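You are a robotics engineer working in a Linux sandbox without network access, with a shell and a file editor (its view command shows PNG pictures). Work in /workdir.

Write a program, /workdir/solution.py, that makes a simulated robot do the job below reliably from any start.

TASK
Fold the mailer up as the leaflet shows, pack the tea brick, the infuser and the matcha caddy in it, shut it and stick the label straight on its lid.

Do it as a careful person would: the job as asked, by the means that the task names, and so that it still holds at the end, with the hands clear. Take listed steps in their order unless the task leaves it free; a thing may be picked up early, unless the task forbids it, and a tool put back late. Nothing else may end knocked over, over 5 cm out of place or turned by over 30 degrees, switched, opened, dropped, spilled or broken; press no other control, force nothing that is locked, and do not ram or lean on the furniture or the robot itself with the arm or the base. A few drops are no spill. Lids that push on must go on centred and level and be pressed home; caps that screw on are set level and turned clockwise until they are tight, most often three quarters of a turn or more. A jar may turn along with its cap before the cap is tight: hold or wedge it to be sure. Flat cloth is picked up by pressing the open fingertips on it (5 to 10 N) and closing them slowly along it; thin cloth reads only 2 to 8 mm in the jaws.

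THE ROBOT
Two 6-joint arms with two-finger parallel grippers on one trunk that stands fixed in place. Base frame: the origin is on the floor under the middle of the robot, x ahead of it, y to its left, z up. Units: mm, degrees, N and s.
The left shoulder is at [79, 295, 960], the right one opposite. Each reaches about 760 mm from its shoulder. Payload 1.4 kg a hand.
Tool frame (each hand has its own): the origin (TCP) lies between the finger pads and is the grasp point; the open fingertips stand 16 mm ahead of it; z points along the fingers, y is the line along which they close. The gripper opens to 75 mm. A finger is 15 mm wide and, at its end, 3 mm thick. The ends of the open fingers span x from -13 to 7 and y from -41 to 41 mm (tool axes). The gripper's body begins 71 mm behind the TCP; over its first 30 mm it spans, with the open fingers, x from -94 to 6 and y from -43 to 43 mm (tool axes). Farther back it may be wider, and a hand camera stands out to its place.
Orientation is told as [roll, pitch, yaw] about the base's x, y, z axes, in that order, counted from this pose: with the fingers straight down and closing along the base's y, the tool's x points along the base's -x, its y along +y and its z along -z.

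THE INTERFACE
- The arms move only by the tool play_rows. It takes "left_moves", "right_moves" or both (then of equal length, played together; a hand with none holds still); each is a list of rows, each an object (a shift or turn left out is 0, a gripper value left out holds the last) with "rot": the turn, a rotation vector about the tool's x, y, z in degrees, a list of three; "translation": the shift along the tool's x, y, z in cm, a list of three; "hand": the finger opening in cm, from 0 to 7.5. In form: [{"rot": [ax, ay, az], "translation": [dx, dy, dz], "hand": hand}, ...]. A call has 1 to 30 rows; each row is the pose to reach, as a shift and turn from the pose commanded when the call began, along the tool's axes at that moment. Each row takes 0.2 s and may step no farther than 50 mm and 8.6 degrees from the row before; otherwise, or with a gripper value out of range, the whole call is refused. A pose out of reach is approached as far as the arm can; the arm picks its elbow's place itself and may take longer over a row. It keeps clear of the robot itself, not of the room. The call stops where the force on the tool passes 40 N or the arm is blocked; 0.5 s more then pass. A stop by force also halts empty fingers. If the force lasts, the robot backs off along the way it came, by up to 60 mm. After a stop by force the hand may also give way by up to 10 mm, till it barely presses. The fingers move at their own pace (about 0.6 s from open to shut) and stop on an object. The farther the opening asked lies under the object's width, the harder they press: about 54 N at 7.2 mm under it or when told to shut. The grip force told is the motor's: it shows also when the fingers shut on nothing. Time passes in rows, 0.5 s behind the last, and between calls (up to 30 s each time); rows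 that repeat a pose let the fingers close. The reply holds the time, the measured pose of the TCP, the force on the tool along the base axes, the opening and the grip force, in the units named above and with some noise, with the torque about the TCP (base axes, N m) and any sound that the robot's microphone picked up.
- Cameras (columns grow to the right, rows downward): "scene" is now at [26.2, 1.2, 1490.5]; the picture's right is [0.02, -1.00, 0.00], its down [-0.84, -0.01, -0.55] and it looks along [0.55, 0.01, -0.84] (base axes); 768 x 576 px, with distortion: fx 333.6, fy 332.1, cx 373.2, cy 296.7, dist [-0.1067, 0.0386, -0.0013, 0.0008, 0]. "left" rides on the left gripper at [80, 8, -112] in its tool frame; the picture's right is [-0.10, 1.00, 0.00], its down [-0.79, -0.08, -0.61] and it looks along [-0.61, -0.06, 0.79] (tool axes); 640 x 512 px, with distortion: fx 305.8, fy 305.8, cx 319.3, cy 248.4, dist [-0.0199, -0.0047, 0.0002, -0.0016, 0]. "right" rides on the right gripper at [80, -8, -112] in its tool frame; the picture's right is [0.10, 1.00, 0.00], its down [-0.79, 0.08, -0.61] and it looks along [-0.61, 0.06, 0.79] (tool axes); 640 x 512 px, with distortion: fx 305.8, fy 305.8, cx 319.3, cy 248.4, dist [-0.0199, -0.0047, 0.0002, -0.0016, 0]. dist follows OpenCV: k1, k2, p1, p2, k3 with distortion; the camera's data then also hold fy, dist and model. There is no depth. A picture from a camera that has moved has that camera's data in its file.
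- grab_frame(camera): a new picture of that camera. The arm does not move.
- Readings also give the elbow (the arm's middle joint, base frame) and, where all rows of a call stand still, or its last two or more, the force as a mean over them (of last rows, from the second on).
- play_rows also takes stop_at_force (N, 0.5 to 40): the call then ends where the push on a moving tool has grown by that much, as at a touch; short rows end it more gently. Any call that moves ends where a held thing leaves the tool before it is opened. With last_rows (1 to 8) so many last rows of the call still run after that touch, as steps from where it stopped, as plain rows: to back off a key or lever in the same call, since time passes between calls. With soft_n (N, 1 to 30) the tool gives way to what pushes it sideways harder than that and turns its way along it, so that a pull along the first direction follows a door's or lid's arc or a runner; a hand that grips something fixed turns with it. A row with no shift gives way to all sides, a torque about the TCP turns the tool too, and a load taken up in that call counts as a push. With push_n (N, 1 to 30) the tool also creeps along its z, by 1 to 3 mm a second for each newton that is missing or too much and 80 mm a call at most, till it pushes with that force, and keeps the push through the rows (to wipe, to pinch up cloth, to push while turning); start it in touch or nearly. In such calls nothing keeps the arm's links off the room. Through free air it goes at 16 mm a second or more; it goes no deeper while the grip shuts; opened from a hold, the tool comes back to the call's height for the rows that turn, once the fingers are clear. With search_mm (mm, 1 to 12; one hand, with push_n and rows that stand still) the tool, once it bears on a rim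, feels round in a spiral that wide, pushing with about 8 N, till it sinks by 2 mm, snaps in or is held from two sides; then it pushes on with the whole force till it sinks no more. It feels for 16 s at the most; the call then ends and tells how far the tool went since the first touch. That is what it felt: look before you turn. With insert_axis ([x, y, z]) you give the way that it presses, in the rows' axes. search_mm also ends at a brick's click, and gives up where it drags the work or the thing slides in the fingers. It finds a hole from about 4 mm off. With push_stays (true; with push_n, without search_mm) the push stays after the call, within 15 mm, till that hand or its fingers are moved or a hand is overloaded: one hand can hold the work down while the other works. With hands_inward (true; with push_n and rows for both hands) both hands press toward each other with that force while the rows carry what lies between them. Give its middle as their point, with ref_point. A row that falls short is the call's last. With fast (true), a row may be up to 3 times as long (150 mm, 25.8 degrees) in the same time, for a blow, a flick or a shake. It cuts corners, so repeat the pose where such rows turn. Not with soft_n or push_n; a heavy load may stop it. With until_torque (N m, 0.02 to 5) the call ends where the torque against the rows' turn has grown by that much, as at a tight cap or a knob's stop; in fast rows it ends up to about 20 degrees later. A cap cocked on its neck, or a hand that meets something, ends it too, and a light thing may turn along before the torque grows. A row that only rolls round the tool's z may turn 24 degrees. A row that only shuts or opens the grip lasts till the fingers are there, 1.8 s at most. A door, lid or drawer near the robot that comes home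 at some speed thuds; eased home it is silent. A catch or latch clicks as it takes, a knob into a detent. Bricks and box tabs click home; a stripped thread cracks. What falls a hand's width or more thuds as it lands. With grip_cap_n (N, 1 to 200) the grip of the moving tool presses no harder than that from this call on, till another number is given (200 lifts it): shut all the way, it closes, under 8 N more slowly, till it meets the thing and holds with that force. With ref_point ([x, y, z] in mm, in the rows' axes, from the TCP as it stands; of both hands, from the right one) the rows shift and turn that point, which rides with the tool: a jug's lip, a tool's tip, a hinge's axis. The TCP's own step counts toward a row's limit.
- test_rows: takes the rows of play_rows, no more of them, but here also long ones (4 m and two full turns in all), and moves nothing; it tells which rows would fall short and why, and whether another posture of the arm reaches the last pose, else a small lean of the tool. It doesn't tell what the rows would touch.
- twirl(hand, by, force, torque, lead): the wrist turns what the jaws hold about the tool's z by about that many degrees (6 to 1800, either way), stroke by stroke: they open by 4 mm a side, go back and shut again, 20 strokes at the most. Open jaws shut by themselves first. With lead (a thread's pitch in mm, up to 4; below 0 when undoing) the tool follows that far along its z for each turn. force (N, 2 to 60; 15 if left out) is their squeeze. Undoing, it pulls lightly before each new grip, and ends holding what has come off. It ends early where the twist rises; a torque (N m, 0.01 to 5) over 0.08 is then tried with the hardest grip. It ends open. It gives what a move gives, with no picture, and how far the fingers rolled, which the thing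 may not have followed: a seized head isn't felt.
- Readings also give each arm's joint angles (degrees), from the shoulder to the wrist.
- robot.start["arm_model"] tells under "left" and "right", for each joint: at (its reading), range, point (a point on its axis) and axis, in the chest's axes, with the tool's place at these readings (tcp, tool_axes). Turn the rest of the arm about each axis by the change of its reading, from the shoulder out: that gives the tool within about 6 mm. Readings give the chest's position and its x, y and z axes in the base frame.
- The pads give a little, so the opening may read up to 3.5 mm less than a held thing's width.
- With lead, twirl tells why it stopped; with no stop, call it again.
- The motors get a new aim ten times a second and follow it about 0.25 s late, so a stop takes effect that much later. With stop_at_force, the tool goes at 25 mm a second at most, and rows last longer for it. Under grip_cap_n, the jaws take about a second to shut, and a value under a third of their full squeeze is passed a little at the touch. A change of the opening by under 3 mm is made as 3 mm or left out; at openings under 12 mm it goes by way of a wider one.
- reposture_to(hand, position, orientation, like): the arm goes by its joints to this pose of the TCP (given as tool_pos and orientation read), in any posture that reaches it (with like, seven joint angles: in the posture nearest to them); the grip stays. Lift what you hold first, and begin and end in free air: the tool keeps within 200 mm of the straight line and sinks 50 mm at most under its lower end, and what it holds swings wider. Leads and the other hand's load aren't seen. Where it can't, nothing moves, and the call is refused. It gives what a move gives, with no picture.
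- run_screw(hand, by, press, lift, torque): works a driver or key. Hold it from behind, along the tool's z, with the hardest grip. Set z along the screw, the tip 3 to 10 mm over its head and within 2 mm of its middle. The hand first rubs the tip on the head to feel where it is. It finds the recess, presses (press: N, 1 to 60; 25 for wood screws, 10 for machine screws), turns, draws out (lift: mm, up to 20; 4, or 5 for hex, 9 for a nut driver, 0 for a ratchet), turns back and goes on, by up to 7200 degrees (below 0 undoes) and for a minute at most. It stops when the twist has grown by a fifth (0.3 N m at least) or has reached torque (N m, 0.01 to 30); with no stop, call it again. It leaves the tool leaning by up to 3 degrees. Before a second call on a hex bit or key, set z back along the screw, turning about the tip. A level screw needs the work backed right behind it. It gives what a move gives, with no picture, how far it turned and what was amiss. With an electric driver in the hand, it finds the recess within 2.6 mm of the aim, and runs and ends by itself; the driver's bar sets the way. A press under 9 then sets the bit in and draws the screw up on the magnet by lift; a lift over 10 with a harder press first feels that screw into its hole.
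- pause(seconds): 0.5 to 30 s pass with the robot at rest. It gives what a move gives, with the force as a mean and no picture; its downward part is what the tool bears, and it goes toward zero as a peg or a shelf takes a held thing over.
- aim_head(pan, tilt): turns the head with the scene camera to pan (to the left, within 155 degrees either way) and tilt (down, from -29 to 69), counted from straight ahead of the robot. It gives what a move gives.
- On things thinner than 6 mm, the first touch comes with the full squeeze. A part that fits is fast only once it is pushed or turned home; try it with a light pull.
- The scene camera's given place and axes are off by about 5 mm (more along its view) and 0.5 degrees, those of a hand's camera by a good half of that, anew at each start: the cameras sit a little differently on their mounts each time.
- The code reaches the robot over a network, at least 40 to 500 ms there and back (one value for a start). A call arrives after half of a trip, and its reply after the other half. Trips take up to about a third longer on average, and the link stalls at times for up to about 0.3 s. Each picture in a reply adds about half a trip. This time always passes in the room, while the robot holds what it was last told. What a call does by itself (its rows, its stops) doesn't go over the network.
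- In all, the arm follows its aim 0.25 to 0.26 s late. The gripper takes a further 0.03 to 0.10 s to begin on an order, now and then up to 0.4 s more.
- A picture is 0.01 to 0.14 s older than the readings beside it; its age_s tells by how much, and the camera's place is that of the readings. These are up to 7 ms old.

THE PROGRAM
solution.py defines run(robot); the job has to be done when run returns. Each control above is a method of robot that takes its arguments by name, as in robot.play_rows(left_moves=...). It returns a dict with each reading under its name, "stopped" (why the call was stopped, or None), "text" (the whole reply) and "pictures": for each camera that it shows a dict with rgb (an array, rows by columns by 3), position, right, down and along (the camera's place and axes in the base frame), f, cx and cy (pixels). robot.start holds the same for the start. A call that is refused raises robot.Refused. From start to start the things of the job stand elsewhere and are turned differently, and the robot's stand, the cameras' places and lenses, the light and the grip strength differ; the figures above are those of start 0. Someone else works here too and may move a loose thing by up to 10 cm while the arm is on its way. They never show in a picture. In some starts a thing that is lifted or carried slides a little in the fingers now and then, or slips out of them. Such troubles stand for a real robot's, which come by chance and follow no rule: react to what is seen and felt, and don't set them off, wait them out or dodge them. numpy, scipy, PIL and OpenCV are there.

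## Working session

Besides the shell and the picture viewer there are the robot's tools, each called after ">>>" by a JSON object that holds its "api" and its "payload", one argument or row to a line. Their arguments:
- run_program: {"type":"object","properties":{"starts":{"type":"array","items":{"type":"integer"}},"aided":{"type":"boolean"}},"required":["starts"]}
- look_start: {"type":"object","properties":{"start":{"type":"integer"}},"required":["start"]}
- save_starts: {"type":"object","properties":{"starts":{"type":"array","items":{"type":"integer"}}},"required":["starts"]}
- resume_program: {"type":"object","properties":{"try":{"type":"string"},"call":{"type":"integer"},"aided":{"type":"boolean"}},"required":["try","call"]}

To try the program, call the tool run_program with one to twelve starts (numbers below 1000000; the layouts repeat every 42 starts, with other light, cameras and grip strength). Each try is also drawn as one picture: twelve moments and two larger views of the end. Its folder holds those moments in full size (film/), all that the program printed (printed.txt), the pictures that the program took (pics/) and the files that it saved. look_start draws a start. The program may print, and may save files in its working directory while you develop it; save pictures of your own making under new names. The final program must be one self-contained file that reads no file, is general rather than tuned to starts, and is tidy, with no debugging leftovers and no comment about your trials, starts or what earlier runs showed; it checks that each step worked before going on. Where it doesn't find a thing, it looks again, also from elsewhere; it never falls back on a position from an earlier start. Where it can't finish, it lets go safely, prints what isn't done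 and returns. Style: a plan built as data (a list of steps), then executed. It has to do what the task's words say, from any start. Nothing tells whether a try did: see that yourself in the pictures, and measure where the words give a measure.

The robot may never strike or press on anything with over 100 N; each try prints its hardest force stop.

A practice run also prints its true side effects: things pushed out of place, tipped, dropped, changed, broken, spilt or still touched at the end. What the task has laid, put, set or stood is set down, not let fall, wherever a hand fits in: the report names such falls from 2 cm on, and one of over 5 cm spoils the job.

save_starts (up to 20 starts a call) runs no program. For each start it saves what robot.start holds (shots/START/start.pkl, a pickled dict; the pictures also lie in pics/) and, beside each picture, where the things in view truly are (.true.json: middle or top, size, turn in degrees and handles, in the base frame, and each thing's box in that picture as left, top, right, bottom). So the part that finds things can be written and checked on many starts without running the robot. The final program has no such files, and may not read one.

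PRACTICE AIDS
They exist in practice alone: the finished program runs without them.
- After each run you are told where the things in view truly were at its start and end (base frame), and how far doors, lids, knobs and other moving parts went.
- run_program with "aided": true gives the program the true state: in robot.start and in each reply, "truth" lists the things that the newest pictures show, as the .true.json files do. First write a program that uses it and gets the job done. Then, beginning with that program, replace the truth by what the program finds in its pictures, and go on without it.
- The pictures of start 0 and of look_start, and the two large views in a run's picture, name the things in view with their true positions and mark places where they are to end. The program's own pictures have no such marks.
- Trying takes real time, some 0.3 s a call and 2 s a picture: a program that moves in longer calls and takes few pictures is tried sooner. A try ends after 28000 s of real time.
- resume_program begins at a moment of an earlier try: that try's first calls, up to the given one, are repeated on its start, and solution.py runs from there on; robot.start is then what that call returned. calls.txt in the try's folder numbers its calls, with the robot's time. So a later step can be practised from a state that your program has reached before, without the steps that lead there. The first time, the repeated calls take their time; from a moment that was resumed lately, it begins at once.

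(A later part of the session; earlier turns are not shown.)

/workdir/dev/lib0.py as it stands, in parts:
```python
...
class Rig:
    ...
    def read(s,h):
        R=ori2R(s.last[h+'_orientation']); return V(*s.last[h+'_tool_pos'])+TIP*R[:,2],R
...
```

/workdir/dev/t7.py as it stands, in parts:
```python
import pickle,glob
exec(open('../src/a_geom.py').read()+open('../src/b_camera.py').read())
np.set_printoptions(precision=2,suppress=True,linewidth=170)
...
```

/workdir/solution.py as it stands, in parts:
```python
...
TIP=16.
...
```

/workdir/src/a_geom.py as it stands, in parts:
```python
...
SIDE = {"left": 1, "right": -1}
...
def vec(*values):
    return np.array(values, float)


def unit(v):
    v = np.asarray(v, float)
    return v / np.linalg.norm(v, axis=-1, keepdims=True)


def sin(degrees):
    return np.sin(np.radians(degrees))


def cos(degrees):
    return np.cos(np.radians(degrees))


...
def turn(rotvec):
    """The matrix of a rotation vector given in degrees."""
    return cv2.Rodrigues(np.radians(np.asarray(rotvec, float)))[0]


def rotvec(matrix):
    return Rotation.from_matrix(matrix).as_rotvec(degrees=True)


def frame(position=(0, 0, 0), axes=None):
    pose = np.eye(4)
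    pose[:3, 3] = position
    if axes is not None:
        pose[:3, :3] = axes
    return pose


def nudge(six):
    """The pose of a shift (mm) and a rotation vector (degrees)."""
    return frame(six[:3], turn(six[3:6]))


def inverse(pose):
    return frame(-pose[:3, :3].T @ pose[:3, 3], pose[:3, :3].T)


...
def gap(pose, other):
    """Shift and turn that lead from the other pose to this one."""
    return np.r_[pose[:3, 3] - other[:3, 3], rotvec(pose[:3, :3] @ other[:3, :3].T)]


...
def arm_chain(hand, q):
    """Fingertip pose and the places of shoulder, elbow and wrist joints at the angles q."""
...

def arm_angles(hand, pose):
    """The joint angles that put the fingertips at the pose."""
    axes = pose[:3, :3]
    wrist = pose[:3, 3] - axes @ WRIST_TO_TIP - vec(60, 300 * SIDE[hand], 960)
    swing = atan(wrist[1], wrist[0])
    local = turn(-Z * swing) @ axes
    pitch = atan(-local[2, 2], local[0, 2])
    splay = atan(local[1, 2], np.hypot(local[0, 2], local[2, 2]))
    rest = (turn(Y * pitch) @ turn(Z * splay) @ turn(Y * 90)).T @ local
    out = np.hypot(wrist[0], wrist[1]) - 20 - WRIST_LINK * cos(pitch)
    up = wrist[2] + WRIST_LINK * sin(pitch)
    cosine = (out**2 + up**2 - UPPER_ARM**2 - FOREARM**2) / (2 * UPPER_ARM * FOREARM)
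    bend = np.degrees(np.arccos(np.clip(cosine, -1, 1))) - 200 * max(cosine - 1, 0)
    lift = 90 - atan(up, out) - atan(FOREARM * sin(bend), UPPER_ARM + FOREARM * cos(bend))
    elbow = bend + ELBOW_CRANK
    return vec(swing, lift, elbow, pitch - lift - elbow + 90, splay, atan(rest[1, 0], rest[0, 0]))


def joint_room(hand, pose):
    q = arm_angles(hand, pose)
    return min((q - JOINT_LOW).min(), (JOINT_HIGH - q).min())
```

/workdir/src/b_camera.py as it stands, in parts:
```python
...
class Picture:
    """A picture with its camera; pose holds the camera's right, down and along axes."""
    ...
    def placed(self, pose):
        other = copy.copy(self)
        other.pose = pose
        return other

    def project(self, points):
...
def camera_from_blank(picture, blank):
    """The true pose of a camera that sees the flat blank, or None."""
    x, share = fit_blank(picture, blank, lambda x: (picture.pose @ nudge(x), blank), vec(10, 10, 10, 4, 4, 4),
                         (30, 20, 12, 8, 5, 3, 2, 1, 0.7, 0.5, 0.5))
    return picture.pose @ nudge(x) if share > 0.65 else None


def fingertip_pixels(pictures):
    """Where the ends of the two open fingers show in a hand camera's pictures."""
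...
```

```bash
cd /workdir; cat > src/c_rig.py <<'EOF'


# ---------------------------------------------------------------- moving the hands


class Trouble(Exception):
    """A step did not work."""


MID_ANGLES = vec(0, 38, 95, 38, 0, 0)
JOINT_LAG = vec(0.25, 0.85, 0.55, 0.45, 0.45, 0.35)
FINGER_ENDS = np.array([(5, 39.7, 0), (5, -39.7, 0)])
# Joint offsets, joint gains, place of the arm's foot, place of the camera, sag of the wrist.
ERROR_MEAN = np.r_[0, 1, -0.3, 1, 0, 0, -1, -0.3, -0.2, -0.33, -0.45, -0.13, 0, 0, 0, 0, -0.7, 0, np.zeros(6), 0, 0]
ERROR_SPREAD = np.r_[1, 1.5, 1.5, 3, 2, 2, 0.4, [0.25] * 5, 10, 5, 5, 0.6, 0.6, 0.3, [2] * 3, [0.25] * 3, 0.2, 0.2]


class Hand:
    """One arm: what was commanded, what is read, and where its fingertips truly are."""

    def __init__(self, name, reply):
        self.name = name
        self.error = ERROR_MEAN.copy()
        self.mount = None
        self.lag, self.bias, self.way = JOINT_LAG.copy(), np.zeros(6), np.zeros(6)
        self.take(reply)
        self.grip = self.opening
        self.start_from_reading()

    def take(self, reply):
        axes = Rotation.from_euler("xyz", reply[self.name + "_orientation"], degrees=True).as_matrix() @ FINGERS_DOWN
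        self.reading = frame(vec(*reply[self.name + "_tool_pos"]) + TIP * axes[:, 2], axes)
        self.angles = arm_angles(self.name, self.reading)
        self.opening = reply[self.name + "_opening"]
        self.force = vec(*reply[self.name + "_ft_force"])

    def start_from_reading(self):
        self.command, self.aim = self.reading, self.angles
        self.way = np.zeros(6)

    def joint_error(self, q, error):
        middle = MID_ANGLES - 38 * SIDE[self.name] * np.eye(6)[0]
        pitch = q[1] + q[2] + q[3] - 90
        sag = vec(0, 0, 0, error[24] * cos(pitch), error[25] * sin(pitch) * sin(q[4]), 0)
        return error[:6] + error[6:12] * (q - middle) / 50 + sag

    def foot_error(self, error):
        foot = frame(vec(60, 300 * SIDE[self.name], 920))
        return foot @ nudge(error[12:18]) @ inverse(foot)

    def true_pose(self, q, error=None):
        error = self.error if error is None else error
        return self.foot_error(error) @ arm_chain(self.name, q + self.joint_error(q, error))[0]

    def angles_for(self, pose):
        wanted = arm_angles(self.name, inverse(self.foot_error(self.error)) @ pose)
        q = wanted
        for _ in range(2):
            q = wanted - self.joint_error(q, self.error)
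        return q

    @property
    def pose(self):
        return self.true_pose(self.angles)

    @property
    def goal(self):
        return self.true_pose(self.aim)

    @property
    def camera(self):
        return self.pose @ self.mount @ nudge(self.error[18:24])

    def calibrate(self, sightings, picture, tips):
        """Fits the arm's errors to (joint angles, true camera pose) pairs; returns the typical misfit in mm."""
        def misfit(x):
            error = ERROR_MEAN + x * ERROR_SPREAD
            mount = self.mount @ nudge(error[18:24])
            poses = [gap(camera @ inverse(mount), self.true_pose(q, error)) / np.repeat([0.6, 0.15], 3)
                     for q, camera in sightings]
            ends = picture.placed(mount).project(FINGER_ENDS)
            return np.r_[np.ravel(poses), np.ravel(ends[ends[:, 0].argsort()] - tips) / 0.4, x]

        first = least_squares(misfit, np.zeros(len(ERROR_MEAN)))
        result = least_squares(misfit, first.x, loss="soft_l1", f_scale=2)
        self.error = ERROR_MEAN + result.x * ERROR_SPREAD
        return 0.6 * np.linalg.norm(result.fun[:6 * len(sightings)].reshape(-1, 6)[:, :3], axis=1)


def between(start, end, share):
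    step = gap(end, start) * share
    return frame(start[:3, 3] + step[:3], turn(step[3:]) @ start[:3, :3])


class Rig:
    """Moves the fingertips along true poses, leading each joint by what its friction holds back."""

    def __init__(self, robot):
        self.robot = robot
        self.reply = robot.start if "left_tool_pos" in robot.start else robot.pause(seconds=0.5)
        self.hands = {name: Hand(name, self.reply) for name in HANDS}
        self.heard = ""

    def take(self, reply):
        self.reply = reply
        self.heard += reply["text"]
        for hand in self.hands.values():
            hand.take(reply)

    def move(self, paths, speed=150, **options):
        """Paths list, for each hand, poses, finger openings or None (keep still); the hands go through them in step."""
        rows = {name: [] for name in paths}
        now = {name: (self.hands[name].goal, self.hands[name].grip) for name in paths}
        for index in range(max(map(len, paths.values()))):
            then = dict(now)
            for name, path in paths.items():
                item = path[index] if index < len(path) else None
                if isinstance(item, tuple):
                    then[name] = item
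                elif item is not None:
                    then[name] = (item, now[name][1]) if np.ndim(item) else (now[name][0], item)
            steps = np.array([gap(then[name][0], now[name][0]) for name in paths]).reshape(-1, 2, 3)
            count = int(np.ceil(max((np.linalg.norm(steps, axis=2) / (0.2 * speed, 7)).max(), 0.5)))
            for name in paths:
                rows[name] += [(between(now[name][0], then[name][0], (k + 1) / count), then[name][1])
                               for k in range(count)]
            now = then
        for first in range(0, len(rows[name]), 30):
            self.play({name: some[first:first + 30] for name, some in rows.items()}, options)

    def play(self, rows, options):
        moves, states = {}, {}
        for name, some in rows.items():
            hand = self.hands[name]
            origin = inverse(hand.command @ frame(-TIP * Z))
            aim, way, command = hand.aim, hand.way, hand.command
            moves[name + "_moves"], states[name] = [], []
            for pose, grip in some:
                q = hand.angles_for(pose)
                way = np.clip(way + (q - aim) / 0.15, -1, 1)
                aim = q
                led = arm_chain(name, q + hand.bias + hand.lag * way)[0]
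                size = (np.linalg.norm(gap(led, command).reshape(2, 3), axis=1) / (47, 8.5)).max()
                command = led if size <= 1 else between(command, led, 1 / size)
                row = origin @ command @ frame(-TIP * Z)
                moves[name + "_moves"].append({"translation": (row[:3, 3] / 10).tolist(),
                                               "rot": rotvec(row[:3, :3]).tolist(), "hand": float(grip) / 10})
                states[name].append((aim, way, command, grip))
        self.take(self.robot.play_rows(**moves, **options))
        for name in rows:
            hand = self.hands[name]
            hand.aim, hand.way, hand.command, hand.grip = states[name][-1]
        if self.reply["stopped"] or "out of reach" in self.reply["text"]:
            for name in rows:
                self.hands[name].start_from_reading()
            raise Trouble(self.reply["stopped"] or [l for l in self.reply["text"].split("\n") if "out of reach" in l][0])

    def look(self, camera):
        picture = Picture(self.robot.grab_frame(camera=camera)["pictures"][camera])
        if camera in HANDS:
            hand = self.hands[camera]
            if hand.mount is None:
                hand.mount = inverse(hand.reading) @ picture.pose
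            return picture.placed(hand.camera)
        return picture


def attitude(heading, pitch=0, roll=0):
    """Hand axes: the camera faces the heading; pitch swings the fingers that way, roll to its left."""
    return turn(Z * heading) @ turn(-Y * pitch) @ turn(X * roll) @ FINGERS_DOWN
EOF
cat > dev/dbg.py <<'EOF'

import time,pickle,os,sys,traceback
np.set_printoptions(precision=1,suppress=True,linewidth=170)
class Spy:
    """dev wrapper: counts calls, keeps the truth, prints odd lines"""
    def __init__(s,robot,n=0):
        s._r=robot; s.start=robot.start; s.Refused=robot.Refused; s.n=n; s.T={t['name']:t for t in robot.start.get('truth',[])}; s.t0=time.time(); s.all=dict(s.T)
    def __getattr__(s,name):
        def f(**k):
            r=getattr(s._r,name)(**k); s.n+=1
            if name=='grab_frame':
                s.T={t['name']:t for t in r.get('truth',[])}; s.all.update(s.T)
            else:
                extra=[l for l in r['text'].split('\n') if not l.startswith(('t:','left_','right_','chest','head','left joints','right joints'))]
                if extra: print('   NOTE',s.n,extra)
            return r
        return f
    def say(s,tag=''):
        T=s.T; ab=lambda k:''.join(w[0] for w in k.split()[1:])
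        print(f'  [{s.n}] {tag}',' '.join(f"{ab(k)}={t['now']:.0f}" for k,t in T.items() if 'now' in t and abs(t['now'])>1),(T['mailer']['centre'],T['mailer']['yaw'],T['mailer']['tilt']) if 'mailer' in T else '')
    def box(s):
        m=s.all['mailer']; return frame(vec(*m['centre'][:2],TABLE),turn(Z*(m['yaw']+90)))
def show(g,h,B=np.eye(4),tag=''):
    H=g.hands[h]; I=inverse(B); print(f"  {tag} {h[0]} aim{(I@H.goal)[:3,3]} at{(I@H.pose)[:3,3]} F{I[:3,:3]@H.force} g{H.opening}")
EOF
cat > dev/e.py <<'EOF'
VIEWS=[(0,10,0,-40,0,110),(5,30,20,-20,30,70),(30,25,-20,-10,0,60),(45,0,10,-10,60,110),(60,40,0,10,0,70),(85,20,25,40,40,90),(90,5,-15,30,90,120),(110,30,-10,50,20,60)]
def calibrate(g,B,h):
    s=SIDE[h]; H=g.hands[h]; S=[];P=[];lag=[]
    for k,(hd,pi,ro,u,v,z) in enumerate(VIEWS):
        pose=frame(B[:3,3]+vec(u,s*v,z),attitude(-s*hd,pi,s*ro))
        if joint_room(h,pose)<5: print('skip',k); continue
        g.move({h:([frame(60*Z)@pose] if k==0 else [])+[pose,None]},speed=200)
        p=g.look(h); P.append(p); c=camera_from_blank(p,B)
        lag.append((H.way.copy(),arm_angles(h,H.command)-H.angles))
        if c is not None:
            S.append((H.angles,c)); e=gap(c,H.camera); m=H.calibrate(S,p,fingertip_pixels(P)); print(h,k,e,m[-1].round(1),'lag',(H.aim-H.angles).round(2).tolist(),H.way)
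    print(H.error,m)
    return S
def run(robot):
    robot=Spy(robot); g=Rig(robot); B=robot.box()
    park={h:frame(vec(300,SIDE[h]*400,950),attitude(0,15)) for h in HANDS}
    g.move({h:[park[h]] for h in HANDS},speed=220)
    for h in HANDS:
        calibrate(g,B,h); g.move({h:[frame(vec(350,SIDE[h]*300,920),attitude(-45*SIDE[h],25))]},speed=220)
    pickle.dump(g.hands,open(f'state_{robot.n}.pkl','wb')); print(robot.n,os.getcwd(),os.path.exists('/workdir/dev'))
EOF
cat > dev/mk.sh <<'EOF'
cd /workdir; cat src/*.py dev/dbg.py dev/e.py > solution.py; python3 -m py_compile solution.py
EOF
sh dev/mk.sh
```

```text
(no output)
```

>>> {"api": "run_program", "payload": {
  "starts": [1],
  "aided": true
}}

```text
start 1: the program crashed; ended at 49 s after 31 calls; force stops 0; side effects: none; picture: runs/005_start1/film.png
truly, at the start (base frame, mm): mailer middle [392.0, -33.0, 741.0], turned -89.0 degrees; tea brick middle [466.0, 345.0, 755.0], turned -75.0 degrees; mailer inside top [396.0, -33.0, 743.0], turned -89.0 degrees; infuser middle [546.0, 365.0, 757.0], turned -79.0 degrees; matcha caddy middle [386.0, 338.0, 757.0], turned -79.0 degrees; label middle [458.0, -340.0, 815.0], turned -92.0 degrees; label feeder middle [498.0, -341.0, 777.0], turned -92.0 degrees; mailer right inner wall middle [396.0, -215.0, 741.0], turned to 0.0 degrees (shut 90.0, open 0.0); mailer right wall top middle [395.0, -185.0, 741.0], turned to 0.0 degrees (shut 90.0, open 0.0); order tray middle [470.0, 349.0, 744.0], turned -79.0 degrees; mailer right front ear middle [313.0, -149.0, 741.0], turned to -0.0 degrees (shut 90.0, open 0.0); mailer right outer wall middle [395.0, -154.0, 741.0], turned to -0.0 degrees (shut 90.0, open 0.0); mailer right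 back ear middle [476.0, -146.0, 741.0], turned to 0.0 degrees (shut 90.0, open 0.0); mailer front wall middle [309.0, -35.0, 741.0], turned to 0.0 degrees (shut 90.0, open 0.0)
truly, at the end (base frame, mm): mailer middle [392.0, -33.0, 741.0], turned -89.0 degrees; tea brick middle [466.0, 345.0, 755.0], turned -75.0 degrees; mailer inside top [396.0, -33.0, 743.0], turned -89.0 degrees; infuser middle [546.0, 365.0, 757.0], turned -79.0 degrees; matcha caddy middle [386.0, 338.0, 757.0], turned -79.0 degrees; label middle [458.0, -340.0, 815.0], turned -92.0 degrees; mailer right inner wall middle [396.0, -215.0, 741.0], turned to 0.0 degrees (shut 90.0, open 0.0); label feeder middle [498.0, -341.0, 777.0], turned -92.0 degrees; order tray middle [470.0, 349.0, 744.0], turned -79.0 degrees; mailer right wall top middle [395.0, -185.0, 741.0], turned to 0.0 degrees (shut 90.0, open 0.0); mailer left inner wall middle [388.0, 149.0, 741.0], turned to 0.0 degrees (shut 90.0, open 0.0); mailer right front ear middle [313.0, -149.0, 741.0], turned to -0.0 degrees (shut 90.0, open 0.0); mailer right outer wall middle [395.0, -154.0, 741.0], turned to -0.0 degrees (shut 90.0, open 0.0); mailer left wall top middle [388.0, 119.0, 741.0], turned to 0.0 degrees (shut 90.0, open 0.0); mailer right back ear middle [476.0, -146.0, 741.0], turned to 0.0 degrees (shut 90.0, open 0.0); mailer left outer wall middle [389.0, 88.0, 741.0], turned to -0.0 degrees (shut 90.0, open 0.0)
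truly, parts that move: mailer right inner wall turns from 90 (shut) to 0 (open) degrees: 0 at the start, 0 to 0 on the way, 0 at the end; mailer right wall top turns from 90 (shut) to 0 (open) degrees: 0 at the start, 0 to 0 on the way, 0 at the end; mailer right front ear turns from 90 (shut) to 0 (open) degrees: -0 at the start, -0 to -0 on the way, -0 at the end; mailer right outer wall turns from 90 (shut) to 0 (open) degrees: -0 at the start, -0 to -0 on the way, -0 at the end; mailer right back ear turns from 90 (shut) to 0 (open) degrees: 0 at the start, 0 to 0 on the way, 0 at the end; mailer front wall turns from 90 (shut) to 0 (open) degrees: 0 at the start, 0 to 0 on the way, 0 at the end; mailer left inner wall turns from 90 (shut) to 0 (open) degrees: 0 at the start, 0 to 0 on the way, 0 at the end; mailer left wall top turns from 90 (shut) to 0 (open) degrees: 0 at the start, 0 to 0 on the way, 0 at the end
left 0 [ 6.9 10.   2.4  3.8  1.  -1.3] 0.0 lag [0.57, 0.0, -0.38, 0.48, -0.27, 0.5] [-1.  1.  1. -1.  1. -1.]
left 1 [ 1.9 -0.2 -1.5 -0.  -0.  -0. ] 0.7 lag [0.21, 0.55, -0.31, 0.13, -0.02, 0.09] [-1.  1.  1. -1.  1. -1.]
left 2 [-1.5 -1.5  1.4  0.   0.3 -0.1] 0.7 lag [-0.08, 0.16, -0.43, 0.03, -0.08, -0.34] [ 1.  1. -1. -1. -1.  1.]
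left 3 [ 1.9  0.1  1.  -0.1  0.  -0.3] 1.1 lag [-0.04, 0.21, -0.26, -0.15, 0.37, -0.06] [-1.  1. -1.  1.  1.  1.]
left 4 [-1.  -0.  -0.7 -0.2  0.1 -0.1] 0.8 lag [0.07, -0.0, 0.43, -0.62, -0.12, -0.22] [ 1. -1.  1. -1. -1.  1.]
left 5 [-0.2  0.6  0.4 -0.2  0.   0. ] 0.6 lag [0.03, -0.02, -0.04, -0.08, 0.05, 0.09] [-1.  1. -1.  1.  1.  1.]
skip 6
left 7 [-0.1  1.3 -0.4 -0.2 -0.1 -0.1] 0.6 lag [0.03, 0.29, -0.93, 0.33, -0.18, 0.15] [ 1.  1. -1.  1. -1.  1.]
[-0.7  1.4 -0.1  3.9  0.9  0.9 -1.5 -0.3 -0.2 -0.3 -0.4 -0.1 18.8  1.  -0.6  0.2 -1.  -0.1  1.7  0.5 -5.  -0.2  0.2  0.2 -0.   0. ] [1.  1.  0.9 1.3 1.  0.5 0.6]
right 0 [ 3.6 -1.4 -3.3 -0.7 -0.9  0.9] 0.0 lag [-0.04, -0.37, 0.63, -0.31, 0.05, 0.19] [ 1.  1.  1. -1. -1.  1.]
right 1 [ 2.1  0.2  0.4 -0.3  0.3 -0.1] 0.5 lag [0.16, -0.12, 0.19, -0.46, -0.26, 0.17] [ 1.  1.  1. -1. -1.  1.]
right 2 [-0.4 -0.2  0.6  0.3 -0.   0.1] 0.3 lag [-0.02, 0.01, 0.21, -0.66, -0.1, -0.02] [-1.  1. -1.  1.  1. -1.]
right 3 [1.3 0.5 0.1 0.1 0.1 0.2] 0.6 lag [0.02, -0.18, 0.2, -0.54, 0.04, 0.13] [ 1.  1. -1.  1. -1. -1.]
right 4 [-1.1  0.6  0.2  0.2 -0.1 -0. ] 0.8 lag [-0.01, 0.02, -0.0, -0.27, -0.13, -0.22] [-1.  1.  1. -1.  1. -1.]
right 5 [-0.8 -0.5 -0.3  0.   0.1 -0.1] 0.6 lag [-0.03, 0.41, 0.22, -0.67, 0.14, -0.44] [ 1. -1. -1.  1. -1. -1.]
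skip 6
right 7 [ 1.5  0.  -0.8  0.4 -0.   0.1] 0.5 lag [0.04, 0.25, -0.63, -0.09, -0.18, 0.18] [-1.  1. -1.  1.  1. -1.]
[-0.4  0.8  0.8  0.1 -0.1 -1.4 -1.1 -0.3 -0.2 -0.3 -0.3 -0.1  3.8  4.7  0.2 -0.  -1.1 -0.  -0.  -0.1  1.  -0.3 -0.2 -0.3  0.   0.1] [1.2 0.6 0.5 0.4 1.  0.6 0.5]
Traceback (most recent call last):
  File "solution.py", line 487, in run
    pickle.dump(g.hands,open(f'state_{robot.n}.pkl','wb')); print(robot.n,os.getcwd(),os.path.exists('/workdir/dev'))
    ~~~~~~~~~~~^^^^^^^^^^^^^^^^^^^^^^^^^^^^^^^^^^^^^^^^^^^
_pickle.PicklingError: Can't pickle <class '<run_path>.Hand'>: import of module '<run_path>' failed
```

```bash
cd /workdir; sed -n '1,/return S/p' dev/e.py | sed 's/; print(h,k,e.*$//' > dev/cal.py; cat >> dev/dbg.py <<'EOF'
def save(g,tag='',**more):
    pickle.dump(dict(n=g.robot.n,hands={h:H.__dict__ for h,H in g.hands.items()},all=g.robot.all,**more),open(f'state_{g.robot.n}.pkl','wb')); print('SAVED',g.robot.n,tag,f"t={g.reply['t']:.0f} real={time.time()-g.robot.t0:.0f}")
def begin(robot):
    import base64
    robot=Spy(robot); g=Rig(robot); S={}
    if STATE:
        S=pickle.loads(base64.b64decode(STATE)); robot.n+=S['n']; robot.all={**S['all'],**robot.T}
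        for h in HANDS: g.hands[h].__dict__.update(S['hands'][h])
        g.take(g.reply)
    return robot,g,S
EOF
cat > dev/mk.sh <<'EOF'
cd /workdir; (cat src/*.py; if [ -n "$1" ]; then echo "STATE='$(base64 -w0 runs/$1/state_$2.pkl)'"; else echo "STATE=None"; fi; cat dev/dbg.py dev/cal.py dev/e.py) > solution.py; python3 -m py_compile solution.py
EOF
cat > dev/e.py <<'EOF'
def run(robot):
    robot,g,S=begin(robot); B=robot.box()
    park={h:frame(vec(300,SIDE[h]*400,950),attitude(0,15)) for h in HANDS}
    g.move({h:[park[h]] for h in HANDS},speed=220)
    for h in HANDS:
        calibrate(g,B,h); g.move({h:[frame(vec(350,SIDE[h]*300,920),attitude(-45*SIDE[h],25))]},speed=220)
    save(g)
    P=lambda u,v,z,R: B@frame(vec(u,v,z),R)
    L=attitude(-80,40); R=attitude(80,25,-15)
    g.move(dict(left=[(P(20,50,60,L),0),P(20,50,12,L)],right=[(P(-122,-60,60,R),0),P(-122,-60,12,R)]))
    for z in (6,3,0,-3,-6):
        g.move(dict(left=[P(20,50,z,L)],right=[P(-122,-60,z,R)])); show(g,'left',B); show(g,'right',B)
    g.move(dict(left=[P(20,50,-15,L)],right=[P(-122,-60,-3,R)])); show(g,'left',B)
    for u in (-114,-108,-102):
        g.move(dict(right=[P(u,-60,-3,R)]),speed=20); show(g,'right',B)
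    g.look('right'); robot.say(); save(g)
    for u,z in ((-101,5),(-99,15),(-92,28),(-78,40),(-58,45)):
        g.move(dict(right=[P(u,-60,z,R)]),speed=20); show(g,'right',B); g.look('right'); robot.say()
    save(g)
    g.move(dict(right=[P(-120,-60,50,R)]),speed=60); g.look('right'); robot.say()
EOF
sh dev/mk.sh
```

```text
(no output)
```

>>> {"api": "run_program", "payload": {
  "starts": [1],
  "aided": true
}}

```text
start 1: the program ran to its end; ended at 72 s after 54 calls; force stops 0; side effects: to box is still touched; picture: runs/006_start1/film.png
truly, at the start (base frame, mm): mailer middle [392.0, -33.0, 741.0], turned -89.0 degrees; tea brick middle [466.0, 345.0, 755.0], turned -75.0 degrees; mailer inside top [396.0, -33.0, 743.0], turned -89.0 degrees; infuser middle [546.0, 365.0, 757.0], turned -79.0 degrees; matcha caddy middle [386.0, 338.0, 757.0], turned -79.0 degrees; label middle [458.0, -340.0, 815.0], turned -92.0 degrees; label feeder middle [498.0, -341.0, 777.0], turned -92.0 degrees; mailer right inner wall middle [396.0, -215.0, 741.0], turned to 0.0 degrees (shut 90.0, open 0.0); mailer right wall top middle [395.0, -185.0, 741.0], turned to 0.0 degrees (shut 90.0, open 0.0); order tray middle [470.0, 349.0, 744.0], turned -79.0 degrees; mailer right front ear middle [313.0, -149.0, 741.0], turned to -0.0 degrees (shut 90.0, open 0.0); mailer right outer wall middle [395.0, -154.0, 741.0], turned to -0.0 degrees (shut 90.0, open 0.0); mailer right back ear middle [476.0, -146.0, 741.0], turned to 0.0 degrees (shut 90.0, open 0.0); mailer front wall middle [309.0, -35.0, 741.0], turned to 0.0 degrees (shut 90.0, open 0.0)
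truly, at the end (base frame, mm): mailer middle [400.0, -44.0, 741.0], turned -89.0 degrees; mailer inside top [404.0, -44.0, 743.0], turned -89.0 degrees; matcha caddy middle [386.0, 338.0, 757.0], turned -79.0 degrees; label middle [458.0, -340.0, 815.0], turned -92.0 degrees; mailer left outer wall middle [398.0, 77.0, 741.0], turned to 0.0 degrees (shut 90.0, open 0.0); mailer left back ear middle [480.0, 72.0, 742.0], turned to 0.0 degrees (shut 90.0, open 0.0); mailer left wall top middle [398.0, 108.0, 742.0], turned to -0.0 degrees (shut 90.0, open 0.0); mailer back wall middle [483.0, -43.0, 741.0], turned to 0.0 degrees (shut 90.0, open 0.0); mailer front wall middle [317.0, -45.0, 742.0], turned to 0.1 degrees (shut 90.0, open 0.0); mailer right front ear middle [320.0, -159.0, 742.0], turned to -0.0 degrees (shut 90.0, open 0.0); mailer left front ear middle [316.0, 69.0, 742.0], turned to 0.0 degrees (shut 90.0, open 0.0); mailer left inner wall middle [397.0, 138.0, 742.0], turned to -0.0 degrees (shut 90.0, open 0.0); mailer left lid wing middle [564.0, 61.0, 742.0], turned to 0.0 degrees (shut 90.0, open 0.0); mailer lid middle [564.0, -41.0, 742.0], turned to -0.0 degrees (shut 90.0, open 0.0); mailer right outer wall middle [402.0, -165.0, 742.0], turned to 0.1 degrees (shut 90.0, open 0.0); mailer right wall top middle [402.0, -196.0, 742.0], turned to -0.0 degrees (shut 90.0, open 0.0)
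truly, parts that move: mailer right inner wall turns from 90 (shut) to 0 (open) degrees: 0 at the start, 0 to 0 on the way, 0 at the end; mailer right wall top turns from 90 (shut) to 0 (open) degrees: 0 at the start, 0 to 0 on the way, -0 at the end; mailer right front ear turns from 90 (shut) to 0 (open) degrees: -0 at the start, -0 to -0 on the way, -0 at the end; mailer right outer wall turns from 90 (shut) to 0 (open) degrees: -0 at the start, -0 to 0.1 on the way, 0.1 at the end; mailer right back ear turns from 90 (shut) to 0 (open) degrees: 0 at the start, 0 to 0 on the way, 0 at the end; mailer front wall turns from 90 (shut) to 0 (open) degrees: 0 at the start, 0 to 0.1 on the way, 0.1 at the end; mailer left inner wall turns from 90 (shut) to 0 (open) degrees: 0 at the start, 0 to 0 on the way, -0 at the end; mailer left wall top turns from 90 (shut) to 0 (open) degrees: 0 at the start, 0 to 0 on the way, -0 at the end
skip 6
[-0.6  0.9  0.3  3.8  0.9  1.  -1.2 -0.4 -0.2 -0.3 -0.3 -0.  19.8 -0.2 -2.2  0.1 -1.  -0.1  1.7  0.8 -4.9 -0.1  0.3  0.1  0.   0.1] [1.4 0.2 1.6 0.7 1.4 0.6 0.5]
skip 6
[-0.4  0.9  0.7  0.1 -0.  -1.4 -1.1 -0.3 -0.3 -0.3 -0.3 -0.1  3.5  5.   0.2 -0.  -1.2 -0.  -0.1 -0.   1.  -0.3 -0.1 -0.3  0.   0.1] [1.4 0.6 0.4 0.5 0.8 0.6 0.4]
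SAVED 31  t=50 real=117
   l aim[20. 50.  6.] at[17.6 51.   7. ] F[0.8 0.7 2.2] g0.0
   r aim[-122.  -60.    6.] at[-123.   -62.8    3.9] F[ 0.3 -0.4  2.1] g0.0
   l aim[20. 50.  3.] at[18.  50.6  6.7] F[-1.3  2.   3.3] g0.0
   r aim[-122.  -60.    3.] at[-122.9  -62.5    3. ] F[-1.5 -1.3  7. ] g0.0
   l aim[20. 50. -0.] at[20.4 48.7  6.5] F[0.1 2.4 8.3] g0.0
   r aim[-122.  -60.   -0.] at[-122.9  -62.6    2.7] F[-2.8 -3.9 13.1] g0.0
   l aim[20. 50. -3.] at[21.6 46.9  5.9] F[-0.9  3.   6.4] g0.0
   r aim[-122.  -60.   -3.] at[-123.   -62.8    2.4] F[-5.5 -4.7 19.2] g0.0
   l aim[20. 50. -6.] at[23.1 44.9  5.6] F[-2.9  4.1  7.9] g0.0
   r aim[-122.  -60.   -6.] at[-122.6  -63.3    2.1] F[-8.6 -6.  26.7] g0.0
   l aim[ 20.  50. -15.] at[27.1 40.5  5. ] F[-6.5  5.5 11.8] g0.0
   r aim[-114.  -60.   -3.] at[-121.6  -63.5    2. ] F[-12.1  -7.1  26.3] g0.0
   r aim[-108.  -60.   -3.] at[-121.3  -64.1    1.7] F[-13.4  -7.2  26.3] g0.0
   r aim[-102.  -60.   -3.] at[-120.7  -64.2    1.5] F[-15.5  -7.3  30.3] g0.0
  [42]   ([400.0, -43.0, 741.0], -89.0, 0)
SAVED 42  t=61 real=150
   r aim[-101.  -60.    5.] at[-120.4  -64.2    3. ] F[-7.5 -1.8  5. ] g0.0
  [44]   ([400.0, -43.0, 741.0], -89.0, 0)
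   r aim[-99. -60.  15.] at[-100.   -57.7   17.3] F[-0.7  1.2 -2.4] g0.0
  [46]   ([400.0, -44.0, 741.0], -89.0, 0)
   r aim[-92. -60.  28.] at[-90.8 -58.7  29.9] F[-0.9  0.6 -2.1] g0.0
  [48]   ([400.0, -44.0, 741.0], -89.0, 0)
   r aim[-78. -60.  40.] at[-78.7 -59.6  41.4] F[-1.5  0.4 -2.5] g0.0
  [50]   ([400.0, -44.0, 741.0], -89.0, 0)
   r aim[-58. -60.  45.] at[-59.3 -60.8  43.3] F[-5.3 -1.9  0.3] g0.0
  [52]   ([400.0, -44.0, 741.0], -89.0, 0)
SAVED 52  t=70 real=183
  [54]   ([400.0, -44.0, 741.0], -89.0, 0)
```

```bash
cd /workdir; cat > dev/e.py <<'EOF'
def jac(h,q):
    P=arm_chain(h,q)[0]; return np.array([gap(arm_chain(h,q+.01*e)[0],P)/.01 for e in np.eye(6)]).T*np.r_[[180/np.pi/1000]*3,1,1,1][:,None]
def run(robot):
    robot,g,S=begin(robot); B=robot.box()
    P=lambda u,v,z,R: B@frame(vec(u,v,z),R)
    L=attitude(-80,25); R=attitude(10,25,-15)
    g.move(dict(left=[(P(-90,190,60,L),0),P(-90,190,10,L)],right=[(P(-90,-180,60,R),0),P(-90,-180,10,R)]))
    rng=np.random.default_rng(0); D={h:[] for h in HANDS}
    for k in range(24):
        d=rng.uniform(-12,12,2); z=rng.uniform(-10,0); Q=turn(rng.uniform(-3,3,3))
        try: g.move(dict(left=[P(-95+d[0],195+d[1],z,L@Q),None],right=[P(-95+d[0],-183+d[1],z,R@Q),None]),speed=40)
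        except Trouble as e: print(e); break
        for h in HANDS:
            H=g.hands[h]; M=vec(*g.reply[h+'_moment'])+np.cross(-TIP*H.reading[:3,2]/1000,H.force)
            D[h].append((np.radians(arm_angles(h,H.command)-H.angles),-jac(h,H.angles).T@np.r_[H.force,M]))
    for h in HANDS:
        a=np.array(D[h])
        for j in range(6):
            c=np.polyfit(a[:,0,j],a[:,1,j],1); print(h,j,c.round(2).tolist(),np.corrcoef(a[:,0,j],a[:,1,j])[0,1].round(3),np.degrees(a[:,0,j].std()).round(2))
EOF
sh dev/mk.sh 006_start1 31
```

```text
(no output)
```

>>> {"api": "resume_program", "payload": {
  "try": "006_start1",
  "call": 31,
  "aided": true
}}

```text
start 1: the program crashed; ended at 52 s after 1 calls; force stops 0; side effects: none; picture: runs/007_start1/film.png
truly, at the start (base frame, mm): mailer middle [392.0, -33.0, 741.0], turned -89.0 degrees; tea brick middle [466.0, 345.0, 755.0], turned -75.0 degrees; mailer inside top [396.0, -33.0, 743.0], turned -89.0 degrees; infuser middle [546.0, 365.0, 757.0], turned -79.0 degrees; matcha caddy middle [386.0, 338.0, 757.0], turned -79.0 degrees; label middle [458.0, -340.0, 815.0], turned -92.0 degrees; label feeder middle [498.0, -341.0, 777.0], turned -92.0 degrees; mailer right inner wall middle [396.0, -215.0, 741.0], turned to 0.0 degrees (shut 90.0, open 0.0); mailer right wall top middle [395.0, -185.0, 741.0], turned to 0.0 degrees (shut 90.0, open 0.0); order tray middle [470.0, 349.0, 744.0], turned -79.0 degrees; mailer right front ear middle [313.0, -149.0, 741.0], turned to -0.0 degrees (shut 90.0, open 0.0); mailer right outer wall middle [395.0, -154.0, 741.0], turned to -0.0 degrees (shut 90.0, open 0.0); mailer right back ear middle [476.0, -146.0, 741.0], turned to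 0.0 degrees (shut 90.0, open 0.0); mailer front wall middle [309.0, -35.0, 741.0], turned to 0.0 degrees (shut 90.0, open 0.0)
truly, at the end (base frame, mm): mailer middle [392.0, -33.0, 741.0], turned -89.0 degrees; tea brick middle [466.0, 345.0, 755.0], turned -75.0 degrees; mailer inside top [396.0, -33.0, 743.0], turned -89.0 degrees; infuser middle [546.0, 365.0, 757.0], turned -79.0 degrees; matcha caddy middle [386.0, 338.0, 757.0], turned -79.0 degrees; label middle [458.0, -340.0, 815.0], turned -92.0 degrees; mailer right front ear middle [313.0, -149.0, 741.0], turned to -0.0 degrees (shut 90.0, open 0.0); mailer left front ear middle [308.0, 79.0, 741.0], turned to -0.0 degrees (shut 90.0, open 0.0); mailer left inner wall middle [388.0, 149.0, 741.0], turned to 0.0 degrees (shut 90.0, open 0.0); mailer left wall top middle [388.0, 119.0, 741.0], turned to 0.0 degrees (shut 90.0, open 0.0); mailer right inner wall middle [396.0, -215.0, 741.0], turned to 0.0 degrees (shut 90.0, open 0.0); mailer right wall top middle [395.0, -185.0, 741.0], turned to 0.0 degrees (shut 90.0, open 0.0); mailer right outer wall middle [395.0, -154.0, 741.0], turned to -0.0 degrees (shut 90.0, open 0.0); mailer left outer wall middle [389.0, 88.0, 741.0], turned to -0.0 degrees (shut 90.0, open 0.0); mailer front wall middle [309.0, -35.0, 741.0], turned to 0.0 degrees (shut 90.0, open 0.0); mailer left back ear middle [471.0, 83.0, 741.0], turned to 0.0 degrees (shut 90.0, open 0.0)
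truly, parts that move: mailer right inner wall turns from 90 (shut) to 0 (open) degrees: 0 at the start, 0 to 0 on the way, 0 at the end; mailer right wall top turns from 90 (shut) to 0 (open) degrees: 0 at the start, 0 to 0 on the way, 0 at the end; mailer right front ear turns from 90 (shut) to 0 (open) degrees: -0 at the start, -0 to -0 on the way, -0 at the end; mailer right outer wall turns from 90 (shut) to 0 (open) degrees: -0 at the start, -0 to -0 on the way, -0 at the end; mailer right back ear turns from 90 (shut) to 0 (open) degrees: 0 at the start, 0 to 0 on the way, 0 at the end; mailer front wall turns from 90 (shut) to 0 (open) degrees: 0 at the start, 0 to 0 on the way, 0 at the end; mailer left inner wall turns from 90 (shut) to 0 (open) degrees: 0 at the start, 0 to 0 on the way, 0 at the end; mailer left wall top turns from 90 (shut) to 0 (open) degrees: 0 at the start, 0 to 0 on the way, 0 at the end
   NOTE 32 ["right hand out of reach, approached as far as the arm can: row 8 (row 8: the arm would meet the robot's body; short by 16.0 mm and 0.0 degrees)"]
Traceback (most recent call last):
  File "solution.py", line 498, in run
    g.move(dict(left=[(P(-90,190,60,L),0),P(-90,190,10,L)],right=[(P(-90,-180,60,R),0),P(-90,-180,10,R)]))
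    ~~~~~~^^^^^^^^^^^^^^^^^^^^^^^^^^^^^^^^^^^^^^^^^^^^^^^^^^^^^^^^^^^^^^^^^^^^^^^^^^^^^^^^^^^^^^^^^^^^^^^^
  File "solution.py", line 402, in move
    self.play({name: some[first:first + 30] for name, some in rows.items()}, options)
    ~~~~~~~~~^^^^^^^^^^^^^^^^^^^^^^^^^^^^^^^^^^^^^^^^^^^^^^^^^^^^^^^^^^^^^^^^^^^^^^^^
  File "solution.py", line 429, in play
    raise Trouble(self.reply["stopped"] or [l for l in self.reply["text"].split("\n") if "out of reach" in l][0])
<run_path>.Trouble: right hand out of reach, approached as far as the arm can: row 8 (row 8: the arm would meet the robot's body; short by 16.0 mm and 0.0 degrees)
```

```bash
cd /workdir; sed -i 's/R=attitude(10,25,-15)/R=attitude(55,35,10)/' dev/e.py; sh dev/mk.sh 006_start1 31
```

```text
(no output)
```

>>> {"api": "resume_program", "payload": {
  "try": "006_start1",
  "call": 31,
  "aided": true
}}

```text
start 1: the program ran to its end; ended at 84 s after 25 calls; force stops 0; side effects: none; picture: runs/008_start1/film.png
truly, at the start (base frame, mm): mailer middle [392.0, -33.0, 741.0], turned -89.0 degrees; tea brick middle [466.0, 345.0, 755.0], turned -75.0 degrees; mailer inside top [396.0, -33.0, 743.0], turned -89.0 degrees; infuser middle [546.0, 365.0, 757.0], turned -79.0 degrees; matcha caddy middle [386.0, 338.0, 757.0], turned -79.0 degrees; label middle [458.0, -340.0, 815.0], turned -92.0 degrees; label feeder middle [498.0, -341.0, 777.0], turned -92.0 degrees; mailer right inner wall middle [396.0, -215.0, 741.0], turned to 0.0 degrees (shut 90.0, open 0.0); mailer right wall top middle [395.0, -185.0, 741.0], turned to 0.0 degrees (shut 90.0, open 0.0); order tray middle [470.0, 349.0, 744.0], turned -79.0 degrees; mailer right front ear middle [313.0, -149.0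, 741.0], turned to -0.0 degrees (shut 90.0, open 0.0); mailer right outer wall middle [395.0, -154.0, 741.0], turned to -0.0 degrees (shut 90.0, open 0.0); mailer right back ear middle [476.0, -146.0, 741.0], turned to 0.0 degrees (shut 90.0, open 0.0); mailer front wall middle [309.0, -35.0, 741.0], turned to 0.0 degrees (shut 90.0, open 0.0)
truly, at the end (base frame, mm): mailer middle [392.0, -33.0, 741.0], turned -89.0 degrees; tea brick middle [466.0, 345.0, 755.0], turned -75.0 degrees; mailer inside top [396.0, -33.0, 743.0], turned -89.0 degrees; infuser middle [546.0, 365.0, 757.0], turned -79.0 degrees; matcha caddy middle [386.0, 338.0, 757.0], turned -79.0 degrees; label middle [458.0, -340.0, 815.0], turned -92.0 degrees; mailer right front ear middle [313.0, -149.0, 741.0], turned to -0.0 degrees (shut 90.0, open 0.0); mailer left front ear middle [308.0, 79.0, 741.0], turned to -0.0 degrees (shut 90.0, open 0.0); mailer right inner wall middle [396.0, -215.0, 741.0], turned to 0.0 degrees (shut 90.0, open 0.0); mailer left inner wall middle [388.0, 149.0, 741.0], turned to 0.0 degrees (shut 90.0, open 0.0); mailer right wall top middle [395.0, -185.0, 741.0], turned to 0.0 degrees (shut 90.0, open 0.0); mailer left wall top middle [388.0, 119.0, 741.0], turned to 0.0 degrees (shut 90.0, open 0.0); mailer right outer wall middle [395.0, -154.0, 741.0], turned to -0.0 degrees (shut 90.0, open 0.0); mailer left outer wall middle [389.0, 88.0, 741.0], turned to -0.0 degrees (shut 90.0, open 0.0); mailer right back ear middle [476.0, -146.0, 741.0], turned to 0.0 degrees (shut 90.0, open 0.0); mailer front wall middle [309.0, -35.0, 741.0], turned to 0.0 degrees (shut 90.0, open 0.0)
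truly, parts that move: mailer right inner wall turns from 90 (shut) to 0 (open) degrees: 0 at the start, 0 to 0 on the way, 0 at the end; mailer right wall top turns from 90 (shut) to 0 (open) degrees: 0 at the start, 0 to 0 on the way, 0 at the end; mailer right front ear turns from 90 (shut) to 0 (open) degrees: -0 at the start, -0 to -0 on the way, -0 at the end; mailer right outer wall turns from 90 (shut) to 0 (open) degrees: -0 at the start, -0 to -0 on the way, -0 at the end; mailer right back ear turns from 90 (shut) to 0 (open) degrees: 0 at the start, 0 to 0 on the way, 0 at the end; mailer front wall turns from 90 (shut) to 0 (open) degrees: 0 at the start, 0 to 0 on the way, 0 at the end; mailer left inner wall turns from 90 (shut) to 0 (open) degrees: 0 at the start, 0 to 0 on the way, 0 at the end; mailer left wall top turns from 90 (shut) to 0 (open) degrees: 0 at the start, 0 to 0 on the way, 0 at the end
left 0 [74.49, 0.08] 0.843 0.35
left 1 [51.76, 0.49] 0.822 1.25
left 2 [96.04, -0.24] 0.879 0.66
left 3 [11.75, 0.07] 0.569 2.27
left 4 [8.49, 0.07] 0.69 1.45
left 5 [11.84, 0.05] 0.768 0.64
right 0 [70.67, 0.05] 0.93 0.63
right 1 [51.52, 0.6] 0.812 1.12
right 2 [74.77, -0.15] 0.829 0.58
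right 3 [13.67, 0.12] 0.652 1.72
right 4 [15.54, 0.1] 0.818 1.58
right 5 [10.24, 0.01] 0.737 0.64
```

```bash
cd /workdir; python3 - <<'EOF'
s=open('src/c_rig.py').read()
s=s.replace('''JOINT_LAG =''','''JOINT_STIFFNESS = vec(80, 80, 80, 10, 10, 10)
JOINT_LAG =''')
s=s.replace('''        self.way = np.zeros(6)

    def joint_error''','''        self.way, self.push = np.zeros(6), np.zeros(3)

    def joint_error''')
a=s.index('    def move(self, paths'); b=s.index('    def look(')
s=s[:a]+'''    def move(self, paths, speed=150, **options):
        """Paths list waypoints for each hand; the hands go through them in step."""
        rows = {name: [] for name in paths}
        now = {name: At(self.hands[name].goal, self.hands[name].grip, self.hands[name].push) for name in paths}
        for index in range(max(map(len, paths.values()))):
            then = {name: (path[index] if index < len(path) else At()).after(now[name]) for name, path in paths.items()}
            count = max(then[name].rows_from(now[name], speed) for name in paths)
            for name in paths:
                rows[name] += [now[name].toward(then[name], (k + 1) / count) for k in range(count)]
            now = then
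        for first in range(0, len(rows[name]), 30):
            self.play({name: some[first:first + 30] for name, some in rows.items()}, options)

    def play(self, rows, options):
        moves, states = {}, {}
        for name, some in rows.items():
            hand = self.hands[name]
            origin = inverse(hand.command @ frame(-TIP * Z))
            aim, way, command = hand.aim, hand.way, hand.command
            moves[name + "_moves"] = []
            for at in some:
                q = hand.angles_for(at.pose)
                way = np.clip(way + (q - aim) / 0.15, -1, 1)
                aim = q
                strain = np.degrees(arm_levers(name, q).T @ at.push / JOINT_STIFFNESS)
                led = arm_chain(name, q + hand.bias + hand.lag * way + strain)[0]
                size = (np.linalg.norm(gap(led, command).reshape(2, 3), axis=1) / (47, 8.5)).max()
                command = led if size <= 1 else between(command, led, 1 / size)
                row = origin @ command @ frame(-TIP * Z)
                moves[name + "_moves"].append({"translation": (row[:3, 3] / 10).tolist(),
                                               "rot": rotvec(row[:3, :3]).tolist(), "hand": float(at.grip) / 10})
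            states[name] = (aim, way, command, at.grip, at.push)
        self.take(self.robot.play_rows(**moves, **options))
        for name, state in states.items():
            hand = self.hands[name]
            hand.aim, hand.way, hand.command, hand.grip, hand.push = state
        if self.reply["stopped"] or "out of reach" in self.reply["text"]:
            for name in rows:
                self.hands[name].start_from_reading()
            raise Trouble(self.reply["stopped"] or [l for l in self.reply["text"].split("\\n") if "out of reach" in l][0])

'''+s[b:]
s=s.replace('''class Rig:''','''class At:
    """A waypoint: fingertip pose, finger opening and the force to exert. What is left out stays as it was."""

    def __init__(self, pose=None, grip=None, push=None, speed=None, rows=1):
        self.pose, self.grip, self.speed, self.rows = pose, grip, speed, rows
        self.push = None if push is None else np.zeros(3) + push

    def after(self, last):
        fields = zip((self.pose, self.grip, self.push), (last.pose, last.grip, last.push))
        return At(*(old if new is None else new for new, old in fields), self.speed, self.rows)

    def rows_from(self, last, speed):
        shift, twist = np.linalg.norm(gap(self.pose, last.pose).reshape(2, 3), axis=1)
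        change = np.linalg.norm(self.push - last.push)
        return int(np.ceil(max(shift / (0.2 * (self.speed or speed)), twist / 7, change / 4, self.rows)))

    def toward(self, end, share):
        return At(between(self.pose, end.pose, share), end.grip, self.push + share * (end.push - self.push))


class Rig:''')
open('src/c_rig.py','w').write(s)
s=open('src/a_geom.py').read()
s=s.replace('''def arm_angles''','''def arm_levers(hand, q):
    """How the fingertips move with each joint, in metres per radian."""
    pose, (shoulder, elbow, cuff, wrist, motor) = arm_chain(hand, q)
    across = turn(Z * q[0])[:, 1]
    axes = [Z, across, across, across, unit(motor - wrist), pose[:3, 2]]
    pivots = [vec(60, 300 * SIDE[hand], 0), shoulder, elbow, cuff, wrist, wrist]
    return np.cross(axes, pose[:3, 3] - pivots).T / 1000


def arm_angles''')
open('src/a_geom.py','w').write(s)
s=open('dev/cal.py').read()
s=s.replace("([frame(60*Z)@pose] if k==0 else [])+[pose,None]","([At(frame(60*Z)@pose)] if k==0 else [])+[At(pose),At()]")
open('dev/cal.py','w').write(s)
EOF
cat > dev/e.py <<'EOF'
def run(robot):
    robot,g,S=begin(robot); B=robot.box()
    P=lambda u,v,z,R,grip=None,push=None: At(B@frame(vec(u,v,z),R)@frame(-7*X),grip,None if push is None else B[:3,:3]@vec(*push))
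    L=attitude(-90,40); R=attitude(90,25,-4)
    g.move(dict(left=[P(0,30,60,L,75),P(0,30,12,L)],right=[P(-118,-50,60,R,0),P(-118,-50,12,R)]))
    g.move(dict(left=[P(0,30,2.8,L),P(0,30,2.8,L,push=(0,0,-15))],right=[P(-117,-50,0,R),P(-117,-50,0,R,push=(0,0,-2))]),speed=20); show(g,'left',B); show(g,'right',B)
    g.move(dict(right=[P(-113,-50,0,R,push=(4,0,-1))]),speed=10); show(g,'right',B)
    g.look('right'); robot.say(); save(g)
    for a in (10,25,45,70,90,110):
        g.move(dict(right=[P(-58.5-52*cos(a),-50,45*sin(a),R,push=(3*max(cos(a*1.5),0),0,0))]),speed=20); show(g,'right',B); g.look('right'); robot.say()
    save(g)
    g.move(dict(right=[P(-120,-50,50,R)]),speed=60); g.look('right'); robot.say()
    robot.pause(seconds=20); g.look('right'); robot.say()
EOF
sh dev/mk.sh 006_start1 31
```

```text
(no output)
```

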